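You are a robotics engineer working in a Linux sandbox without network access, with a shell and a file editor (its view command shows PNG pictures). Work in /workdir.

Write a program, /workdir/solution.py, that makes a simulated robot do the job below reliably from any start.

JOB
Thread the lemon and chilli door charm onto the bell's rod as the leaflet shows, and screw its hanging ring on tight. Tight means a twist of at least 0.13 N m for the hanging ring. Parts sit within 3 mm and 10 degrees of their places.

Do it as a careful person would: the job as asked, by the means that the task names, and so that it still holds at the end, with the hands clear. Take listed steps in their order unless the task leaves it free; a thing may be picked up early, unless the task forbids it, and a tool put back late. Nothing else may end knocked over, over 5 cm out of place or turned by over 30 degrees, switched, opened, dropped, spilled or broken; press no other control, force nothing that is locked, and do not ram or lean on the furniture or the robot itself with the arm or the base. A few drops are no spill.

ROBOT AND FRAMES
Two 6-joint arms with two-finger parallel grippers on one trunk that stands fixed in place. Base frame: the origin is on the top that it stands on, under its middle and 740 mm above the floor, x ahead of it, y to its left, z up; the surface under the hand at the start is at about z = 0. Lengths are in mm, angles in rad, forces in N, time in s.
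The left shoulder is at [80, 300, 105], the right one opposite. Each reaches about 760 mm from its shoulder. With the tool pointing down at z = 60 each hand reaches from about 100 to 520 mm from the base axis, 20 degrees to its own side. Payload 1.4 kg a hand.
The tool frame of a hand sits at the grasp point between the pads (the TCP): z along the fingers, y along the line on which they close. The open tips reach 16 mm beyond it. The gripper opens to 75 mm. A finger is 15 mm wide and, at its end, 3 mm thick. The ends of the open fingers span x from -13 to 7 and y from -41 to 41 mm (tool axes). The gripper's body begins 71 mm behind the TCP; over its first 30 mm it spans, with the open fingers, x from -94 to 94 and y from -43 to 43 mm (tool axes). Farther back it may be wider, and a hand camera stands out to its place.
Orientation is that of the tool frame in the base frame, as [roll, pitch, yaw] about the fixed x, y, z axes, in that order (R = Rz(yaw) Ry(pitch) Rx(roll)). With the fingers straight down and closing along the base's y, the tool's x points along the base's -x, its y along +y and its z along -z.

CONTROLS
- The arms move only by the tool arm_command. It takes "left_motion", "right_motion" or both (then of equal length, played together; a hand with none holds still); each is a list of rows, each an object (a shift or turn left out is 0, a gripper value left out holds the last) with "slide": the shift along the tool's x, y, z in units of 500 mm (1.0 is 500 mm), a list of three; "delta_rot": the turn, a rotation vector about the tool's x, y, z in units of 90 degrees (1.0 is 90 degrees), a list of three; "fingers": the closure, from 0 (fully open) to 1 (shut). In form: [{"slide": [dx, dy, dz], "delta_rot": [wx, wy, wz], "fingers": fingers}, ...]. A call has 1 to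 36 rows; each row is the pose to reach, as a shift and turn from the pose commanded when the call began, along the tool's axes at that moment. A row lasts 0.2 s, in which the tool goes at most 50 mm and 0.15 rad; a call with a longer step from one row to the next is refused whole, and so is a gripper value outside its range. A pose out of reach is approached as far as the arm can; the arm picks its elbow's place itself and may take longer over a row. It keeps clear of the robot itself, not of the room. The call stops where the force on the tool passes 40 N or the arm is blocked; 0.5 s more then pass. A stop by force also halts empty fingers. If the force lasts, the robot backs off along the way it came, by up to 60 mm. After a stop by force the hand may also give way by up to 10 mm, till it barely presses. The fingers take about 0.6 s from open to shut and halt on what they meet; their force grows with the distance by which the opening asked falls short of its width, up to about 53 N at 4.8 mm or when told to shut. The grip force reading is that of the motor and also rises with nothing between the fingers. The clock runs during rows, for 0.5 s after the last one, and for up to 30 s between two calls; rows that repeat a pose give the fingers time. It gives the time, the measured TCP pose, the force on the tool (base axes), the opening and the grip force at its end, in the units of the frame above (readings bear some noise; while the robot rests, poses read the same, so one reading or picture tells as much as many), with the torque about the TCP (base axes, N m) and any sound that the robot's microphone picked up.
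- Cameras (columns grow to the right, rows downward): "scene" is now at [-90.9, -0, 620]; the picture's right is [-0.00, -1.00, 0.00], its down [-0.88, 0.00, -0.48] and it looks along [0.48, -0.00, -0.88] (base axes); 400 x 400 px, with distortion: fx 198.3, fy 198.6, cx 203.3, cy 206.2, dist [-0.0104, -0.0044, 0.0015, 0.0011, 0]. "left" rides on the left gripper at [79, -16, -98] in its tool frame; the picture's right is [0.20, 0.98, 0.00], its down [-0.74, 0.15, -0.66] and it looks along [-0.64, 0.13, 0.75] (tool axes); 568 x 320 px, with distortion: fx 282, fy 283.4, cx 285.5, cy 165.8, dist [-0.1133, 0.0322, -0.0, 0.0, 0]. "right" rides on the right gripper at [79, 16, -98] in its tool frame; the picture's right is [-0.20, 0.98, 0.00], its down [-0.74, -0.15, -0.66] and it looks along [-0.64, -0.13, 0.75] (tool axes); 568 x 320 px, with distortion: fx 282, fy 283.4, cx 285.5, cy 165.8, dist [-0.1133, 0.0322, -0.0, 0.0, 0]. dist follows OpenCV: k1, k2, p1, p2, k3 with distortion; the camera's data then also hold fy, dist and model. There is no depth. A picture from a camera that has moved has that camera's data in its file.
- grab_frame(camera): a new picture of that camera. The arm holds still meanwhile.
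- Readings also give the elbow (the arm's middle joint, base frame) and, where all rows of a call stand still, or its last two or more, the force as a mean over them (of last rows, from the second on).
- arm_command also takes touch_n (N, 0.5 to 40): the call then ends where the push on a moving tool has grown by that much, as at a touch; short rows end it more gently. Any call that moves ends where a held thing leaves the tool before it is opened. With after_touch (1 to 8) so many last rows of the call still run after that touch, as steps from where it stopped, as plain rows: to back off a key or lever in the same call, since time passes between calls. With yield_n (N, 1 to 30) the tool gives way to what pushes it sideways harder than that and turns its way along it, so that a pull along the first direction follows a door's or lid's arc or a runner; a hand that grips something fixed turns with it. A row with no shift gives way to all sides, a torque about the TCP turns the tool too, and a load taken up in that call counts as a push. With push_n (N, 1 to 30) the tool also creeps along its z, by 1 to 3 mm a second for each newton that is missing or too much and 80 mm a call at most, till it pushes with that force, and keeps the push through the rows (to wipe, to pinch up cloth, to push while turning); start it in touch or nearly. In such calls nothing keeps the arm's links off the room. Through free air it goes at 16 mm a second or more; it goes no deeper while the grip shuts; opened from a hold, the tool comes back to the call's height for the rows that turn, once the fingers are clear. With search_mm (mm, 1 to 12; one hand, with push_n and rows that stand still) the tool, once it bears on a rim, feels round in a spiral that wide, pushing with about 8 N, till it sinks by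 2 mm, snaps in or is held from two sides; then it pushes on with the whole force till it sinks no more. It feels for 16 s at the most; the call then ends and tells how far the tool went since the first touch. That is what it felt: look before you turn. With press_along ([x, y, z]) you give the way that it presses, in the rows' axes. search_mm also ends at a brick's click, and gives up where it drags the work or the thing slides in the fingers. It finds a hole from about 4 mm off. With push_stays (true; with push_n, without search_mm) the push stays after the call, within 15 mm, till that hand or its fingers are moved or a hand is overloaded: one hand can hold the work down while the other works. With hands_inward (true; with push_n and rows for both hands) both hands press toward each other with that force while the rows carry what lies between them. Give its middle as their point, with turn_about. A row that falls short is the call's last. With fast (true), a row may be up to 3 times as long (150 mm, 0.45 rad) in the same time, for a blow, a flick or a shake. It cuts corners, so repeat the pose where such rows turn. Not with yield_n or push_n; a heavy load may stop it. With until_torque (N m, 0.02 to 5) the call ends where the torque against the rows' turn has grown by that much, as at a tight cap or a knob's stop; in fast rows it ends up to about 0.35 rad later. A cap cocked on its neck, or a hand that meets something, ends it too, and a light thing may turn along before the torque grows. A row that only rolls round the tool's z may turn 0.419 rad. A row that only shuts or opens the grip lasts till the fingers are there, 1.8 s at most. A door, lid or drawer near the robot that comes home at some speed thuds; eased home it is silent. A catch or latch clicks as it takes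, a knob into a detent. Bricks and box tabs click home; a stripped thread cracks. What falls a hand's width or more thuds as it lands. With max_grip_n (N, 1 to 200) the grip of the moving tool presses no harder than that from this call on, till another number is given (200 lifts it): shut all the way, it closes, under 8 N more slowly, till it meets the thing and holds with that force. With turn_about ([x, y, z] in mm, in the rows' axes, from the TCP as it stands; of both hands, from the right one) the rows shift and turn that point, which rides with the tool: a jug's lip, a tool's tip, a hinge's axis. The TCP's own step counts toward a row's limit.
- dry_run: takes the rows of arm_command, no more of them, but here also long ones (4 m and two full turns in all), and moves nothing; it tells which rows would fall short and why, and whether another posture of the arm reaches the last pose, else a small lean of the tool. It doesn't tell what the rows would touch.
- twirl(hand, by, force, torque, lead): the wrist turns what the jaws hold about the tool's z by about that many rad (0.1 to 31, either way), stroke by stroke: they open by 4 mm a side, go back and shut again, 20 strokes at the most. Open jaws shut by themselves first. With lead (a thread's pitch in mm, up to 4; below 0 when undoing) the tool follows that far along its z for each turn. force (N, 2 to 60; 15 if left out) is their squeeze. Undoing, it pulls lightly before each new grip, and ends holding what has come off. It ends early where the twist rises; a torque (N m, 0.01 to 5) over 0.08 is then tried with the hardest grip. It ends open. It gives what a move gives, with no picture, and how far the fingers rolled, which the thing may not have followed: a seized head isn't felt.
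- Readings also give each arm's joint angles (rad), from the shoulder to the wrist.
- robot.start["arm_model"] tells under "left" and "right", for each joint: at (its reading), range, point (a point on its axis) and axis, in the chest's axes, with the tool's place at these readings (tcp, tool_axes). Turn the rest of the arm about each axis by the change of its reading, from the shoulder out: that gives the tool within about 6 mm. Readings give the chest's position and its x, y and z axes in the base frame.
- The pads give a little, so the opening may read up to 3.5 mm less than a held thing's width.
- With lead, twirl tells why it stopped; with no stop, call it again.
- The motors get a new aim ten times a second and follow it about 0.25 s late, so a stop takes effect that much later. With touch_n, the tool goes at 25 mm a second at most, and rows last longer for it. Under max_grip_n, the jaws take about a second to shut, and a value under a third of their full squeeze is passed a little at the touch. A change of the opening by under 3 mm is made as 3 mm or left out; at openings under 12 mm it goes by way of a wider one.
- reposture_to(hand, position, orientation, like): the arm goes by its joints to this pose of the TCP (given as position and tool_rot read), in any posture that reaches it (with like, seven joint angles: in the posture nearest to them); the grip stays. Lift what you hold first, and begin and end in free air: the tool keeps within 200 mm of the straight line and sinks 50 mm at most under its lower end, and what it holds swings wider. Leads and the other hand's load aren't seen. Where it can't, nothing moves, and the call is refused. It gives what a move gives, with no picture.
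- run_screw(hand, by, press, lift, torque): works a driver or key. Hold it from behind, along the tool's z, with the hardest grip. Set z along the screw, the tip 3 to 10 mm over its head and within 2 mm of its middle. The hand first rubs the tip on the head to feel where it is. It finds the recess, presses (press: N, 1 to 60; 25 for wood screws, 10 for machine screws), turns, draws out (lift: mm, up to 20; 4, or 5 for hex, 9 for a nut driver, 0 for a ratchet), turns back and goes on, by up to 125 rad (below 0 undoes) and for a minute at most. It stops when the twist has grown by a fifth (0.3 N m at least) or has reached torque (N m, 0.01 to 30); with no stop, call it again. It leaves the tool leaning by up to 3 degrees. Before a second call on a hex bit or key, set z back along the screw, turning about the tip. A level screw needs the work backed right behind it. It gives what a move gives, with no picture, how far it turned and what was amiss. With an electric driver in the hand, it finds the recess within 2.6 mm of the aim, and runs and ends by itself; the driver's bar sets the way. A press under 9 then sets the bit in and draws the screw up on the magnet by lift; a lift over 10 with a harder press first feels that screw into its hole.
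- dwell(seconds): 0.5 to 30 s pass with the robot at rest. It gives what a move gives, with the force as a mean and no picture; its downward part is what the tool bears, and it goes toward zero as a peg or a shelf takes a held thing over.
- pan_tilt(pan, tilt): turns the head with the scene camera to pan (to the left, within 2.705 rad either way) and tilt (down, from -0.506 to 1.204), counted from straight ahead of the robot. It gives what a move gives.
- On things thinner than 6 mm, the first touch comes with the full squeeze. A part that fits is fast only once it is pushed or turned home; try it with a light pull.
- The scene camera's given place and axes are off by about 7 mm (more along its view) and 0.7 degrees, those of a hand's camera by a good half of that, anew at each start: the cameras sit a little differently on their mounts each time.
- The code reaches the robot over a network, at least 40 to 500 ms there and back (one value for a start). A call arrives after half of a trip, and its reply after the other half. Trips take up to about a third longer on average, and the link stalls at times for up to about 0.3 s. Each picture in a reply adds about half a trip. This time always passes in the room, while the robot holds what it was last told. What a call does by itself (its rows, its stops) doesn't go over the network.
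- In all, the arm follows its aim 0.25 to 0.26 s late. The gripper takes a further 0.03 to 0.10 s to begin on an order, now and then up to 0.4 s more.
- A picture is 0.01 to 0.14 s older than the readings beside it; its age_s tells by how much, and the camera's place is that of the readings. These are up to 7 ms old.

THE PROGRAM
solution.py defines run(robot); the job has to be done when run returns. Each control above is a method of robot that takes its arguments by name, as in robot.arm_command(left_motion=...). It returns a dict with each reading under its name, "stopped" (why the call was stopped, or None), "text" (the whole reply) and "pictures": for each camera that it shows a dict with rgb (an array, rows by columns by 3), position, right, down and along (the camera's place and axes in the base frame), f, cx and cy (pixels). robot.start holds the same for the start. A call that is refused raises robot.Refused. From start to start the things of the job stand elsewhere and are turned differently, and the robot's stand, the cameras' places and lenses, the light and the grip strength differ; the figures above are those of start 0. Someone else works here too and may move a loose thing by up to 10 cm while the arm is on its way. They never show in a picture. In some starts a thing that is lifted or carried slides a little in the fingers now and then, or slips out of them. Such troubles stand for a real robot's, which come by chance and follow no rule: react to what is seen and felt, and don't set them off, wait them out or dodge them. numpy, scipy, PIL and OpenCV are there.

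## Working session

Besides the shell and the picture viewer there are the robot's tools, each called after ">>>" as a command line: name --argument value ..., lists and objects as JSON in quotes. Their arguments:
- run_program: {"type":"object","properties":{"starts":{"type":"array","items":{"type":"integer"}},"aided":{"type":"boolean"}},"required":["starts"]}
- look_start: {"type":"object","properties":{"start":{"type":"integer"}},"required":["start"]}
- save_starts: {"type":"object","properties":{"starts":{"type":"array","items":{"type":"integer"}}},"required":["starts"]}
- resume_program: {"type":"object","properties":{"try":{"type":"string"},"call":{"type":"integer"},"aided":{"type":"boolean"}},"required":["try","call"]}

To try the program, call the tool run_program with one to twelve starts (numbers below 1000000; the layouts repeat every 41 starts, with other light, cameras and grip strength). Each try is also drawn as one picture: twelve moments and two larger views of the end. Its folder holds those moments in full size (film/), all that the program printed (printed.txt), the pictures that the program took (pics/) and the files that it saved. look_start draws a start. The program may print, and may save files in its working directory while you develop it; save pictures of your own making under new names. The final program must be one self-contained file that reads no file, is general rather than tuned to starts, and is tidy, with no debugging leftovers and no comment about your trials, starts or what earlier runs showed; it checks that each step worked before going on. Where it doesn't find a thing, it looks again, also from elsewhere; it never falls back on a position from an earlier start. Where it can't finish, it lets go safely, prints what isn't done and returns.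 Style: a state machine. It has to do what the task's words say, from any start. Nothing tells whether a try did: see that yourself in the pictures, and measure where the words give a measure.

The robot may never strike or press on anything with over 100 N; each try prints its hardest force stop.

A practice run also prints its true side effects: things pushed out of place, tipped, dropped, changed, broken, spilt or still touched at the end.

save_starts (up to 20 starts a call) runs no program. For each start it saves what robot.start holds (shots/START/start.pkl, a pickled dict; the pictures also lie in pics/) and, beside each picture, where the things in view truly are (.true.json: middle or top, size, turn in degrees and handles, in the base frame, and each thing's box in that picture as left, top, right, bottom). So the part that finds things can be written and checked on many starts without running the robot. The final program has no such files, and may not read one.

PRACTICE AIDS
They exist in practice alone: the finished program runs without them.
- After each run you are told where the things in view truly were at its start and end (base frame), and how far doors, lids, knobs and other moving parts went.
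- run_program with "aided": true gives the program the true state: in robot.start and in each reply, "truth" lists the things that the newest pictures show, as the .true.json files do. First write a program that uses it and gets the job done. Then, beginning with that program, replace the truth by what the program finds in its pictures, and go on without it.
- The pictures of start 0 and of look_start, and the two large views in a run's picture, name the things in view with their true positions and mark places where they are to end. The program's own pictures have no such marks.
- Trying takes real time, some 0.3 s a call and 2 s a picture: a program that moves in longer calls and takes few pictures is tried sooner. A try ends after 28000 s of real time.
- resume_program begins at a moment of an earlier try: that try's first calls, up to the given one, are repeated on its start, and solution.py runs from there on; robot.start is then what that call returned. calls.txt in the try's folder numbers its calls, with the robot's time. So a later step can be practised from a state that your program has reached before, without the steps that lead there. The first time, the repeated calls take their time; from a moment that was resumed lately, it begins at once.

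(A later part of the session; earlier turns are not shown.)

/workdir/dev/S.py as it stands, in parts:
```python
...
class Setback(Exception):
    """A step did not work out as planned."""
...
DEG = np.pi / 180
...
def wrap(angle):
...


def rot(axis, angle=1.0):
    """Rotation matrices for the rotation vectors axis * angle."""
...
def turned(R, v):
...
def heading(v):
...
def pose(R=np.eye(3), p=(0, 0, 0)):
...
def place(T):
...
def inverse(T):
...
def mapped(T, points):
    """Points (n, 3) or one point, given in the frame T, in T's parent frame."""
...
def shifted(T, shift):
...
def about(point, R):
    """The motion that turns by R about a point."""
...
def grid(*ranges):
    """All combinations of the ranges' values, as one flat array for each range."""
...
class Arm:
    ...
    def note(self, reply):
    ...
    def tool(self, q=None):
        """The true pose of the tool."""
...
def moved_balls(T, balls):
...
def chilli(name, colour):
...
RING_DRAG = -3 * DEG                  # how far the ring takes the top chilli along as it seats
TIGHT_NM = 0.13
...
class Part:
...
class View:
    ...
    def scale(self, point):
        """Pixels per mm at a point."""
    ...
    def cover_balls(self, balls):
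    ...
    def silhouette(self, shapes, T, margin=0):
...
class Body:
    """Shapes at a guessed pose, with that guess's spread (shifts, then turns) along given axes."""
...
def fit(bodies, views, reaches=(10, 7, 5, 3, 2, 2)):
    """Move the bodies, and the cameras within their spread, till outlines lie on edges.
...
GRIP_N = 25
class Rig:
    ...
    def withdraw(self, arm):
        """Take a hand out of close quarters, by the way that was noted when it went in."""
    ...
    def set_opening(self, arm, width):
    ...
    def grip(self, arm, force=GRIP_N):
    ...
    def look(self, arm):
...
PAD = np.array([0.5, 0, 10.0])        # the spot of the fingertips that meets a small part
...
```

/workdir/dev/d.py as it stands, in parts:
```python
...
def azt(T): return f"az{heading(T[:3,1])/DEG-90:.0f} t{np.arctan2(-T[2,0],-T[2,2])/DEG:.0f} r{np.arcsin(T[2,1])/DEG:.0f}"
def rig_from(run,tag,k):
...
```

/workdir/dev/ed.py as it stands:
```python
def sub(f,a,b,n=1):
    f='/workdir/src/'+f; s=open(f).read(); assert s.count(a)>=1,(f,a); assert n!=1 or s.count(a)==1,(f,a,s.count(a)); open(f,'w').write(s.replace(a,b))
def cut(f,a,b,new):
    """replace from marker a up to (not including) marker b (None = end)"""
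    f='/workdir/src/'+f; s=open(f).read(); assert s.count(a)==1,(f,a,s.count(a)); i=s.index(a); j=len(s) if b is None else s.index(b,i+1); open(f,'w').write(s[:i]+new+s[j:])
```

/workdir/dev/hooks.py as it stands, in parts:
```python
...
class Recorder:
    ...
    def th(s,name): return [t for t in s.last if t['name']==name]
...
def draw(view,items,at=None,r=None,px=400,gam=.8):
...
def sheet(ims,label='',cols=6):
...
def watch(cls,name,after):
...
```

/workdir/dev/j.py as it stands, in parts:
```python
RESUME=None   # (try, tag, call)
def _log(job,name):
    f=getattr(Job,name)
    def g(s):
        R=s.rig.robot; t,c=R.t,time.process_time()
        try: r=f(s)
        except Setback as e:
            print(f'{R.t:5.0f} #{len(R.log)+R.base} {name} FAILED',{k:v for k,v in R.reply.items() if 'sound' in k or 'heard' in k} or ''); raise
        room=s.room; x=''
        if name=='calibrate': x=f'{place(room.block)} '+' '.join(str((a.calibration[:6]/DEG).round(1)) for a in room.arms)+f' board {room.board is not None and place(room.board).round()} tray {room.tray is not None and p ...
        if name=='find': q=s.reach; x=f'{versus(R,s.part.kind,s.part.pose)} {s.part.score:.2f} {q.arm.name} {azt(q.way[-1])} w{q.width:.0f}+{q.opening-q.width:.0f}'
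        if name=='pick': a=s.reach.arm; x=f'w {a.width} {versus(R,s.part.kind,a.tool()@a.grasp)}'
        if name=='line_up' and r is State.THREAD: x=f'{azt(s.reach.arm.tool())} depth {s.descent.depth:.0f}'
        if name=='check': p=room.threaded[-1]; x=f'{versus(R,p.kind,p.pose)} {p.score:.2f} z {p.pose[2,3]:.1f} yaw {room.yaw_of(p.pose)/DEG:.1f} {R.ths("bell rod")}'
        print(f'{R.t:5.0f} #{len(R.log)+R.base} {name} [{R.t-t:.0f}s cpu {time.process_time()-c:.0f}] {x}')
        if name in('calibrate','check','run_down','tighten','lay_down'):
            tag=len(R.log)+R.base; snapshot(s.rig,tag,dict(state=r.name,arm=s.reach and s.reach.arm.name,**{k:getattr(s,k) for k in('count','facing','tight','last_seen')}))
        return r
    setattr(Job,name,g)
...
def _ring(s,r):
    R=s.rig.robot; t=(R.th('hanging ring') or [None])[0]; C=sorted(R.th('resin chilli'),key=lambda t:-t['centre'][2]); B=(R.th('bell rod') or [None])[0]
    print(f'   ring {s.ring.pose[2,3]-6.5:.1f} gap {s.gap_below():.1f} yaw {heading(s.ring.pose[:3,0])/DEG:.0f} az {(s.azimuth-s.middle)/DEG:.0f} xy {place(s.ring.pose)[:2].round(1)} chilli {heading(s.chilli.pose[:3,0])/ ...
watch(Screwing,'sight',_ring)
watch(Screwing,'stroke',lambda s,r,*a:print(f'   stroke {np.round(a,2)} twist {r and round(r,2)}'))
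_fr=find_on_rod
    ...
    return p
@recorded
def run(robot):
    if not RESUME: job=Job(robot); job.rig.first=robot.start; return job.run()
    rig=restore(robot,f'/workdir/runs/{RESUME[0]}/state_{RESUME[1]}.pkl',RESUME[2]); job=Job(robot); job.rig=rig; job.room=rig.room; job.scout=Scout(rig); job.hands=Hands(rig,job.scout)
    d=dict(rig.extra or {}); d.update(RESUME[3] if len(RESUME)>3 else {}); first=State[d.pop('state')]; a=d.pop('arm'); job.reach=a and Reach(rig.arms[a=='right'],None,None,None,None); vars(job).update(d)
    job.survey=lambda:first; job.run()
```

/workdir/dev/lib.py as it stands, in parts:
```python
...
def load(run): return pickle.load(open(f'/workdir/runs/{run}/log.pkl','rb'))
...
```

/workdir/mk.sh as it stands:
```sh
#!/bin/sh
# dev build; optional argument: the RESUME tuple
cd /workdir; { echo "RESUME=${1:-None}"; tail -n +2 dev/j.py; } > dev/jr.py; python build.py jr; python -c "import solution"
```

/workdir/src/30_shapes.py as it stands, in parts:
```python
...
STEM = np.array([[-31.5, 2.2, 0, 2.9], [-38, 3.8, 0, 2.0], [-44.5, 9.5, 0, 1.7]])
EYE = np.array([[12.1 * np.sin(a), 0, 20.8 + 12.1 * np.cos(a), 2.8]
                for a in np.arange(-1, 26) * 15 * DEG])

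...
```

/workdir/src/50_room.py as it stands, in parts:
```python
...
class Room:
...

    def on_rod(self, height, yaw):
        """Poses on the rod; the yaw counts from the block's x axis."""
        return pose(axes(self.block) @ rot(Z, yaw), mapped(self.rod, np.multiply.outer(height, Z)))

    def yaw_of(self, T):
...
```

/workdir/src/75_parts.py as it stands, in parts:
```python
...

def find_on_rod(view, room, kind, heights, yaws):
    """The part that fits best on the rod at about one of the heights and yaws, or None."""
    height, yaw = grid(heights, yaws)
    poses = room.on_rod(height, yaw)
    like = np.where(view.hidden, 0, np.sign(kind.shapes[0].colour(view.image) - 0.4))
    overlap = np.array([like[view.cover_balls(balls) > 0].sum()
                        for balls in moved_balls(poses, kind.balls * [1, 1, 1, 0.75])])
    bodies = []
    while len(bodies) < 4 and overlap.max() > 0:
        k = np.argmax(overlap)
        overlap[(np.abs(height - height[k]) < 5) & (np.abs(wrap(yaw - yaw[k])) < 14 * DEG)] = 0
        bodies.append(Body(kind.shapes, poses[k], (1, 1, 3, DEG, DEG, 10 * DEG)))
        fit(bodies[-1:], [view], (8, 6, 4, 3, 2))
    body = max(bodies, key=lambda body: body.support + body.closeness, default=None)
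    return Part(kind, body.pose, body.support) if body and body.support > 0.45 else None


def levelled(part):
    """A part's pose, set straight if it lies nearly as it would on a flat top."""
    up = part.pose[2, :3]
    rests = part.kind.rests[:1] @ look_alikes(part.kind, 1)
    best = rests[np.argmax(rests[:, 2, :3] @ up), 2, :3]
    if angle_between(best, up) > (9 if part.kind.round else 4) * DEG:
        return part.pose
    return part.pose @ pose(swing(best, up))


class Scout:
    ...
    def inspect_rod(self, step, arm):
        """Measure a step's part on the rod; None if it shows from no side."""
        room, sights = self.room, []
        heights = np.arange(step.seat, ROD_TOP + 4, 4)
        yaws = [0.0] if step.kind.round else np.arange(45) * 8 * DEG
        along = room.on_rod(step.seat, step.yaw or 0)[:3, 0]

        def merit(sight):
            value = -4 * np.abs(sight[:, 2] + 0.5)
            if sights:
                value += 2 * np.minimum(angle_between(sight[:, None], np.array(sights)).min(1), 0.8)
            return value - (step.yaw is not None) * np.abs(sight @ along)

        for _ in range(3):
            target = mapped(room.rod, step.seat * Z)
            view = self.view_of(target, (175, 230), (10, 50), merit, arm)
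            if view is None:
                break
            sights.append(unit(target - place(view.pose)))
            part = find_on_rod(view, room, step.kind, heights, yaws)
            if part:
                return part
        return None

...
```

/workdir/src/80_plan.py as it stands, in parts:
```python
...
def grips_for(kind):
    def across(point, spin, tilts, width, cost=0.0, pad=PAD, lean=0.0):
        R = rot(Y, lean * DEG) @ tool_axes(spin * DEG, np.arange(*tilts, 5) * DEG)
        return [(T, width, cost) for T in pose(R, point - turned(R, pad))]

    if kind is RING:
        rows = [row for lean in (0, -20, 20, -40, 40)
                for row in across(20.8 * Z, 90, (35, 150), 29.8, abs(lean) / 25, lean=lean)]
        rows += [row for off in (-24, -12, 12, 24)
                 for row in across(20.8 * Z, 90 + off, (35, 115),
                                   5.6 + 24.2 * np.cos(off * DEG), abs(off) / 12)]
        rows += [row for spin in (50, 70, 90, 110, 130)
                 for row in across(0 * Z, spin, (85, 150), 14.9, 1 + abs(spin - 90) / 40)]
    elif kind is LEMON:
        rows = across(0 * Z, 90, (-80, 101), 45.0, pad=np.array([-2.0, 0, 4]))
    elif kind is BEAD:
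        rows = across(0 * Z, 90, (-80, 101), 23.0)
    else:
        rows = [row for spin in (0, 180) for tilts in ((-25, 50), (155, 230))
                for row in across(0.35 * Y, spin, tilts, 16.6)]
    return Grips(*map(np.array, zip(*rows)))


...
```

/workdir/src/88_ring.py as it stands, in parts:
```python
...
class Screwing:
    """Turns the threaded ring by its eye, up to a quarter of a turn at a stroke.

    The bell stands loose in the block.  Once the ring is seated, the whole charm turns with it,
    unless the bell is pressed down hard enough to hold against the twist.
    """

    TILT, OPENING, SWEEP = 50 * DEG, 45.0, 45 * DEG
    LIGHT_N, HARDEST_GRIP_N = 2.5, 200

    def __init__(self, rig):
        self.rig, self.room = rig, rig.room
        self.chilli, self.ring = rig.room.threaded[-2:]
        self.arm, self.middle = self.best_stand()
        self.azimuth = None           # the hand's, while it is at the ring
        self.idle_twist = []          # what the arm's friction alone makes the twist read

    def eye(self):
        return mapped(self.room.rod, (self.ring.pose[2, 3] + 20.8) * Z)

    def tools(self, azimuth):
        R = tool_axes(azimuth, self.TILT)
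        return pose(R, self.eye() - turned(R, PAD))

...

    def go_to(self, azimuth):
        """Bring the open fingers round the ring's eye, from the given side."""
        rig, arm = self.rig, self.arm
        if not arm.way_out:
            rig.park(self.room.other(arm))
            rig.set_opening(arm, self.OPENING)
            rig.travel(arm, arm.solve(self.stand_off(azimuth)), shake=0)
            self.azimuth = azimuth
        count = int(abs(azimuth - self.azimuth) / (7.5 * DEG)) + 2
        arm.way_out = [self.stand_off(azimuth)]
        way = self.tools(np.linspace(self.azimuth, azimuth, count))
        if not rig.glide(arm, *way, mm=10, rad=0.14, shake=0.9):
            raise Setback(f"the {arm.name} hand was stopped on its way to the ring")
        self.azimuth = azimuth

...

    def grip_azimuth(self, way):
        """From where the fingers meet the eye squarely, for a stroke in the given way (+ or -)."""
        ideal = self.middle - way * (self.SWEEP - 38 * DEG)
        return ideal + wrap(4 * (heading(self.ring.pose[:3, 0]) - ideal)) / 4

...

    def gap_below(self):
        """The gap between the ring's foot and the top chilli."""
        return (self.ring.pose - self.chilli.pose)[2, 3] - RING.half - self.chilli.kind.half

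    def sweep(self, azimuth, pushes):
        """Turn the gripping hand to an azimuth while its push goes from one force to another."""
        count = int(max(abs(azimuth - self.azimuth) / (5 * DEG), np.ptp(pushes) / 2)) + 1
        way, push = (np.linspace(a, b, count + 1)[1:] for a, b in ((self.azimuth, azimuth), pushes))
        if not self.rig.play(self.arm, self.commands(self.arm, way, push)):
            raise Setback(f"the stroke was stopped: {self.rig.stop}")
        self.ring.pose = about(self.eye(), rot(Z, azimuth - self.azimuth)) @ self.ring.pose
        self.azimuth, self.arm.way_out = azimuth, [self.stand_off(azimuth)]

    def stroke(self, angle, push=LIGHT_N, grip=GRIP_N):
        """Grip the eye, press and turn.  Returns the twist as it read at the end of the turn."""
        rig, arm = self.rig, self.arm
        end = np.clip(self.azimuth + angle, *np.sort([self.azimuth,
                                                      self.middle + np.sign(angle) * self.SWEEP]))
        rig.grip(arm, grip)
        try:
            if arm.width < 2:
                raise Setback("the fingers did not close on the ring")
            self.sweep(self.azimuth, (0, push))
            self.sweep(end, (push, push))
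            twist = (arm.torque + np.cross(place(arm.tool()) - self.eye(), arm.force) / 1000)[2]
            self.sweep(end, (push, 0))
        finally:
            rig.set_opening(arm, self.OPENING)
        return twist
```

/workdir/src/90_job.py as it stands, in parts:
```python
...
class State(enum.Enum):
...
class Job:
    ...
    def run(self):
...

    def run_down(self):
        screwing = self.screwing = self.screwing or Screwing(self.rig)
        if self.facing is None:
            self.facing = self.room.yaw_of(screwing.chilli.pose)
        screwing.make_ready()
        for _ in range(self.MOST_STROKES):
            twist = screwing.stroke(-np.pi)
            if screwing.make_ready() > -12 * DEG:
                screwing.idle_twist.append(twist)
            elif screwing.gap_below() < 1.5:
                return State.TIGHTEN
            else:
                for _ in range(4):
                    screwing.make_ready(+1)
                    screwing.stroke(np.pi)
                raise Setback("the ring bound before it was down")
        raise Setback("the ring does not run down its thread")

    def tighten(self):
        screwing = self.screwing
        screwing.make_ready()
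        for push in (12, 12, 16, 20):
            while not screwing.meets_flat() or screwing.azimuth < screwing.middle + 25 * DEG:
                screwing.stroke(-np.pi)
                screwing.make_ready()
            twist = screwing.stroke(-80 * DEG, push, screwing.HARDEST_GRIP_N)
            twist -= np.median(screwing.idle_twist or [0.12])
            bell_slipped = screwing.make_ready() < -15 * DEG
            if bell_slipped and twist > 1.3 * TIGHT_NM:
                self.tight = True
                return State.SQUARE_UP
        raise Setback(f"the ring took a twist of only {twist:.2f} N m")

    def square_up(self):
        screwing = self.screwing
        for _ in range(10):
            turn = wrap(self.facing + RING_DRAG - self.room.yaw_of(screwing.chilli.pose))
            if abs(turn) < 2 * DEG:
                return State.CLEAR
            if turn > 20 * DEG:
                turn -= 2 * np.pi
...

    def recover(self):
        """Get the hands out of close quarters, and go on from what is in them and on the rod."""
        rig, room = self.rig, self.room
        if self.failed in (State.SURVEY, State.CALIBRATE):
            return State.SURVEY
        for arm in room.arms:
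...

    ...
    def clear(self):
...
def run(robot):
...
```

```bash
cd /workdir/dev; cat > e1.py <<'EOF'
from ed import *
cut('75_parts.py','def find_on_rod(','def levelled(','''def find_on_rod(views, room, kind, heights, yaws):
    """The part that fits best on the rod at about one of the heights and yaws, or None."""
    height, yaw = grid(heights, yaws)
    poses = room.on_rod(height, yaw)
    overlap, bodies = np.zeros(len(poses)), []
    for view in views:
        like = np.where(view.hidden, 0, np.sign(kind.shapes[0].colour(view.image) - 0.4))
        overlap += [like[view.cover_balls(balls) > 0].sum()
                    for balls in moved_balls(poses, kind.balls * [1, 1, 1, 0.75])]
    while len(bodies) < 4 and overlap.max() > -np.inf:
        k = np.argmax(overlap)
        alike = (np.abs(height - height[k]) < 5) & (np.abs(wrap(yaw - yaw[k])) < 14 * DEG)
        overlap[alike] = -np.inf
        bodies.append(Body(kind.shapes, poses[k], (1.5, 1.5, 3, DEG, DEG, 10 * DEG)))
        fit(bodies[-1:], views, (round(6 * views[0].scale(place(poses[k]))), 6, 4, 3, 2))
    body = max(bodies, key=lambda body: body.support + body.closeness)
    return Part(kind, body.pose, body.support) if body.support > 0.45 else None


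''')
sub('75_parts.py','part = find_on_rod(view, room','part = find_on_rod([view], room')
sub('50_room.py','''    def on_rod(self''','''    def move_block(self, T):
        """Note that the block stands at T, with all that is on it."""
        motion = T @ inverse(self.block)
        self.block, self.rod = T, motion @ self.rod
        for part in self.threaded:
            part.pose = motion @ part.pose

    def on_rod(self''')
f='88_ring.py'
sub(f,'''    LIGHT_N, HARDEST_GRIP_N = 2.5, 200
''','''    PAD = np.array([0, 0, 7.0])       # deep enough for the eye's rim not to roll off the fingers
    LIGHT_N, HARDEST_GRIP_N = 2.5, 200
''')
sub(f,'turned(R, PAD)','turned(R, self.PAD)')
sub(f,'def go_to(self, azimuth):','def go_to(self, azimuth, shake=0.0):')
sub(f,'rad=0.14, shake=0.9)','rad=0.14, shake=shake)')
sub(f,'''        self.idle_twist = []          # what the arm's friction alone makes the twist read
''','''        self.idle_twist = []          # what the arm's friction alone makes the twist read
        self.run = 0.0                # how far the ring has been screwed on
''')
cut(f,'    def grip_azimuth(','    def gap_below(','''    def grip_azimuth(self, way=-1):
        """From where the fingers meet the eye squarely, for a stroke in the given way (+ or -)."""
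        ideal = self.middle - way * (self.SWEEP - 38 * DEG)
        return ideal + wrap(4 * (heading(self.ring.pose[:3, 0]) - ideal)) / 4

    def lies_for_tightening(self):
        """Whether the next stroke is a long one, with the fingers on the eye's faces."""
        azimuth = self.grip_azimuth()
        return (abs(np.cos(heading(self.ring.pose[:3, 0]) - azimuth)) > 0.7
                and azimuth > self.middle + 25 * DEG)

    def sight(self):
        """Measure ring and top chilli from three sides; returns how far the charm has turned."""
        room, views = self.room, []
        before = room.yaw_of(self.chilli.pose)
        for aside in (-self.SWEEP, 0, self.SWEEP):
            self.go_to(self.middle + aside)
            views.append(self.rig.look(self.arm))
        for part, count in ((self.ring, 18), (self.chilli, 36)):
            seen = find_on_rod(views, room, part.kind, [part.pose[2, 3]],
                               np.arange(count) * 10 * DEG)
            if seen is None:
                raise Setback(f"the {part.kind.name} does not show at the rod's top")
            if part is self.ring:
                room.move_block(shifted(room.block, place(seen.pose - room.rod) * [1, 1, 0]))
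            part.pose = seen.pose
            for view in views:
                view.hidden = view.hidden | view.silhouette(part.kind.shapes, part.pose, 2)
        turn = wrap(room.yaw_of(self.chilli.pose) - before)
        for part in room.threaded[:-2]:
            part.pose = about(place(room.rod), rot(Z, turn)) @ part.pose
        return turn

''')
cut(f,'    def stroke(',None,'''    def stroke(self, angle, push=LIGHT_N, grip=GRIP_N):
        """Grip the eye, press and turn it by an angle or as far as the arm goes.

        Returns the twist as it read at the end of the turn, and how far the charm turned along.
        """
        rig, arm, way = self.rig, self.arm, np.sign(angle)
        start = self.grip_azimuth(way)
        angle = way * min(abs(angle), self.SWEEP + way * (self.middle - start))
        self.go_to(start, shake=0.9)
        rig.grip(arm, grip)
        try:
            if arm.width < 2:
                raise Setback("the fingers did not close on the ring")
            self.sweep(start, (0, push))
            self.sweep(start + angle, (push, push))
            twist = (arm.torque + np.cross(place(arm.tool()) - self.eye(), arm.force) / 1000)[2]
            self.sweep(start + angle, (push, 0))
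        finally:
            rig.set_opening(arm, self.OPENING)
        self.run -= angle
        return twist, self.sight()
''')
cut('90_job.py','    def run_down(','    def recover(','''    def run_down(self):
        screwing = self.screwing = self.screwing or Screwing(self.rig)
        screwing.sight()
        if self.facing is None:
            self.facing = self.room.yaw_of(screwing.chilli.pose)
        for _ in range(self.MOST_STROKES):
            twist, turn = screwing.stroke(-np.pi)
            if turn > -12 * DEG:
                screwing.idle_twist.append(twist)
            elif screwing.run > 4 * np.pi or screwing.gap_below() < 1.5:
                return State.TIGHTEN
            else:
                for _ in range(4):
                    screwing.stroke(np.pi)
                raise Setback("the ring bound before it was down")
        raise Setback("the ring does not run down its thread")

    def tighten(self):
        screwing = self.screwing
        for push in (12, 12, 16, 20):
            for _ in range(3):
                if not screwing.lies_for_tightening():
                    screwing.stroke(-np.pi, 0.5)
            twist, turn = screwing.stroke(-80 * DEG, push, screwing.HARDEST_GRIP_N)
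            twist -= np.median(screwing.idle_twist or [0.12])
            if turn < -15 * DEG and twist > 1.3 * TIGHT_NM:
                self.tight = True
                return State.SQUARE_UP
        raise Setback(f"the ring took a twist of only {twist:.2f} N m")

    def square_up(self):
        screwing = self.screwing
        if not screwing.arm.way_out:
            screwing.sight()
        for _ in range(10):
            turn = wrap(self.facing + RING_DRAG - self.room.yaw_of(screwing.chilli.pose))
            if abs(turn) < 2 * DEG:
                return State.CLEAR
            screwing.stroke(turn - 2 * np.pi * (turn > 20 * DEG), 0.5)
        raise Setback("the charm does not turn to face as it did")

''')
s=open('j.py').read()
s=s.replace("""watch(Screwing,'stroke',lambda s,r,*a:print(f'   stroke {np.round(a,2)} twist {r and round(r,2)}'))""","""watch(Screwing,'stroke',lambda s,r,*a:print(f'   = stroke {np.round(a,2)} twist {r and round(r[0],2)} w {WID}',WID.clear() or ''))
WID=[]; watch(Screwing,'sweep',lambda s,r,*a:WID.extend(([] if WID else [f'az{(s.azimuth-s.middle)/DEG:.0f}'])+[s.arm.width]))""")
s=s.replace(" az {(s.azimuth-s.middle)/DEG:.0f} xy"," xy")
a=s.index('def find_on_rod'); b=s.index('@recorded')
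s=s[:a]+'''def find_on_rod(views,room,kind,heights,yaws):
    p=_fr(views,room,kind,heights,yaws)
    if len(heights)>1 or p is None or p.score<.6: sheet([draw(view,[(kind.shapes,p.pose)] if p else [],mapped(room.rod,heights[0]*Z),62,280) for view in views],f'{kind.name[:5]} {p and round(p.score,2)}')
    SC.append(p and round(float(p.score),2))
    return p
SC=[]
'''+s[b:]
s=s.replace("turn {r and round(r/DEG)}'","turn {r and round(r/DEG)} {SC[-2:]}'")
s=s.replace("    job.survey=lambda:first; job.run()","    if first in(State.TIGHTEN,State.SQUARE_UP): job.screwing=Screwing(rig); rig.withdraw(job.screwing.arm); job.screwing.sight()\n    job.survey=lambda:first; job.run()")
open('j.py','w').write(s)
EOF
python e1.py; cd ..; ./mk.sh "('028_start60',495,495)"; ls runs/028_start60 runs/028_start79; sed -n 490,497p runs/028_start60/calls.txt | cut -c1-200
```

```text
runs/028_start60:
calls.txt
film
film.png
log.pkl
pics
printed.txt
sheet0.png
sheet1.png
sheet2.png
sheet3.png
sheet4.png
sheet5.png
sheet6.png
sheet7.png
solution.py
state_129.pkl
state_146.pkl
state_177.pkl
state_196.pkl
state_228.pkl
state_248.pkl
state_280.pkl
state_312.pkl
state_34.pkl
state_347.pkl
state_495.pkl
state_507.pkl
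state_64.pkl
state_95.pkl

runs/028_start79:
calls.txt
film
film.png
log.pkl
pics
printed.txt
sheet0.png
sheet1.png
sheet2.png
sheet3.png
sheet4.png
sheet5.png
sheet6.png
sheet7.png
solution.py
state_102.pkl
state_145.pkl
state_164.pkl
state_193.pkl
state_209.pkl
state_242.pkl
state_264.pkl
state_296.pkl
state_316.pkl
state_352.pkl
state_37.pkl
state_387.pkl
state_549.pkl
state_567.pkl
state_576.pkl
state_73.pkl
490 1207.2 s arm_command
491 1211.7 s arm_command
492 1212.7 s arm_command
493 1213.7 s arm_command
494 1218.9 s arm_command
495 1219.0 s grab_frame
496 1222.5 s arm_command
497 1222.6 s grab_frame
```

>>> resume_program --try "028_start60" --call 495 --aided true

```text
start 60: the program ran to its end; ended at 1437 s after 133 calls; force stops 0; side effects: none; picture: runs/029_start60/film.png
truly, at the start (base frame, mm): coal bead middle [265.0, 179.0, 18.0], turned 81.0 degrees; resin lemon middle [310.0, 270.0, 35.0], turned -99.0 degrees; resin chilli middle [192.0, -158.0, 11.0], turned -84.0 degrees; resin chilli middle [321.0, -159.0, 11.0], turned -95.0 degrees; resin chilli middle [231.0, -161.0, 11.0], turned 86.0 degrees; resin chilli middle [278.0, -159.0, 11.0], turned -86.0 degrees; resin chilli middle [360.0, -161.0, 11.0], turned 94.0 degrees; hanging ring middle [230.0, 296.0, 16.0], turned 89.0 degrees; lemon board middle [241.0, 250.0, 12.0], turned -95.0 degrees; chilli tray middle [276.0, -160.0, 6.0], turned -90.0 degrees; charm leaflet middle [550.0, 106.0, 133.0], turned -93.0 degrees; bell rod middle [236.0, 40.0, 114.0], turned -90.0 degrees; threading block middle [236.0, 40.0, 14.0], turned -90.0 degrees
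truly, at the end (base frame, mm): resin lemon middle [237.0, 40.0, 101.0], turned -109.0 degrees; resin chilli middle [238.0, 36.0, 133.0], turned -95.0 degrees; resin chilli middle [235.0, 44.0, 175.0], turned 90.0 degrees; resin chilli middle [239.0, 37.0, 161.0], turned -81.0 degrees; resin chilli middle [236.0, 44.0, 147.0], turned 75.0 degrees; resin chilli middle [238.0, 36.0, 189.0], turned -102.0 degrees; hanging ring middle [236.0, 40.0, 217.0], turned -56.0 degrees; lemon board middle [241.0, 250.0, 12.0], turned -95.0 degrees; chilli tray middle [276.0, -160.0, 6.0], turned -90.0 degrees
   ring 197.2 gap 0.2 yaw -71 xy [239.8  38.2] chilli -149 turn 0 [0.95, 0.54] | 196.0 -71.0 0 [-151, 41, -130, 26, -144] -141.0
   ring 196.8 gap 0.3 yaw 30 xy [239.1  38.6] chilli 165 turn -46 [0.94, 0.6] | 196.0 -150.0 0 [164, -4, -174, -19, 171] 174.0
   = stroke [ -1.4  12.  200. ] twist 0.32 w ['az47', 4.6, 4.6, 4.6] 
 1253 #516 tighten [20s cpu 1] 
   ring 196.9 gap 0.3 yaw 17 xy [240.1  38.3] chilli 153 turn -12 [0.88, 0.55] | 196.0 -163.0 0 [151, -17, 172, -32, 158] 161.0
   = stroke [-4.64  0.5 ] twist 0.13 w ['az-32', 5.0, 5.0, 5.0] 
   ring 196.8 gap 0.5 yaw 15 xy [238.   38.9] chilli 151 turn -2 [0.89, 0.54] | 196.0 -165.0 0 [149, -19, 171, -34, 156] 159.0
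   = stroke [-4.42  0.5 ] twist 0.14 w ['az45', 28.3, 5.2, 5.0] 
   = stroke [-4.39  0.5 ] twist None w ['az43', 28.3, 5.0] 
 1301 #545 square_up FAILED 
SQUARE_UP: the stroke was stopped: stopped in row 15 (right hand): the held thing left the tool; the commanded pose is now the measured one
 1306 #546 recover [5s cpu 0] 
   ring 197.0 gap 0.1 yaw 36 xy [238.2  37.3] chilli 170 turn 20 [0.93, 0.55] | 196.0 -144.0 0 [169, 1, -169, -14, 176] 179.0
   ring 197.2 gap 0.6 yaw 17 xy [238.8  37.2] chilli 153 turn -17 [0.91, 0.56] | 196.0 -162.0 0 [151, -16, 173, -31, 158] 161.0
   = stroke [-4.73  0.5 ] twist 0.22 w ['az-26', 5.0, 5.0, 5.0] 
   ring 196.9 gap 0.4 yaw -58 xy [238.6  38.1] chilli 78 turn -75 [0.93, 0.52] | 196.0 122.0 0 [76, -92, 98, -107, 83] 86.0
   = stroke [-4.43  0.5 ] twist 0.03 w ['az46', 28.3, 27.5, 27.5] 
   ring 197.2 gap 0.2 yaw -72 xy [239.3  37.5] chilli 63 turn -15 [0.92, 0.54] | 196.0 108.0 0 [62, -106, 83, -121, 68] 72.0
   = stroke [-3.12  0.5 ] twist 0.09 w ['az-30', 28.3, 28.3, 28.3] 
   ring 196.9 gap 0.2 yaw 17 xy [239.   38.2] chilli -27 turn -91 [0.9, 0.55] | 196.0 17.0 0 [-29, 163, -7, 148, -22] -19.0
   = stroke [-2.86  0.5 ] twist 0.13 w ['az46', 5.0, 5.0, 5.0] 
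   ring 197.1 gap 0.3 yaw -52 xy [238.7  38.3] chilli -95 turn -68 [0.93, 0.56] | 196.0 -51.0 0 [-97, 95, -76, 80, -90] -87.0
   = stroke [-1.28  0.5 ] twist 0.15 w ['az45', 28.3, 28.3, 28.3] 
   ring 197.1 gap 0.4 yaw -56 xy [238.9  38. ] chilli -101 turn -5 [0.94, 0.5] | 196.0 -56.0 0 [-102, 90, -81, 75, -95] -92.0
   = stroke [-0.1  0.5] twist 0.13 w ['az-24', 28.3, 28.3, 28.3] 
 1428 #626 square_up [122s cpu 5] 
The charm is threaded and its ring is tight.
 1437 #628 clear [9s cpu 0] 
calls 133 t 1436.8 real 322 cpu 9
```

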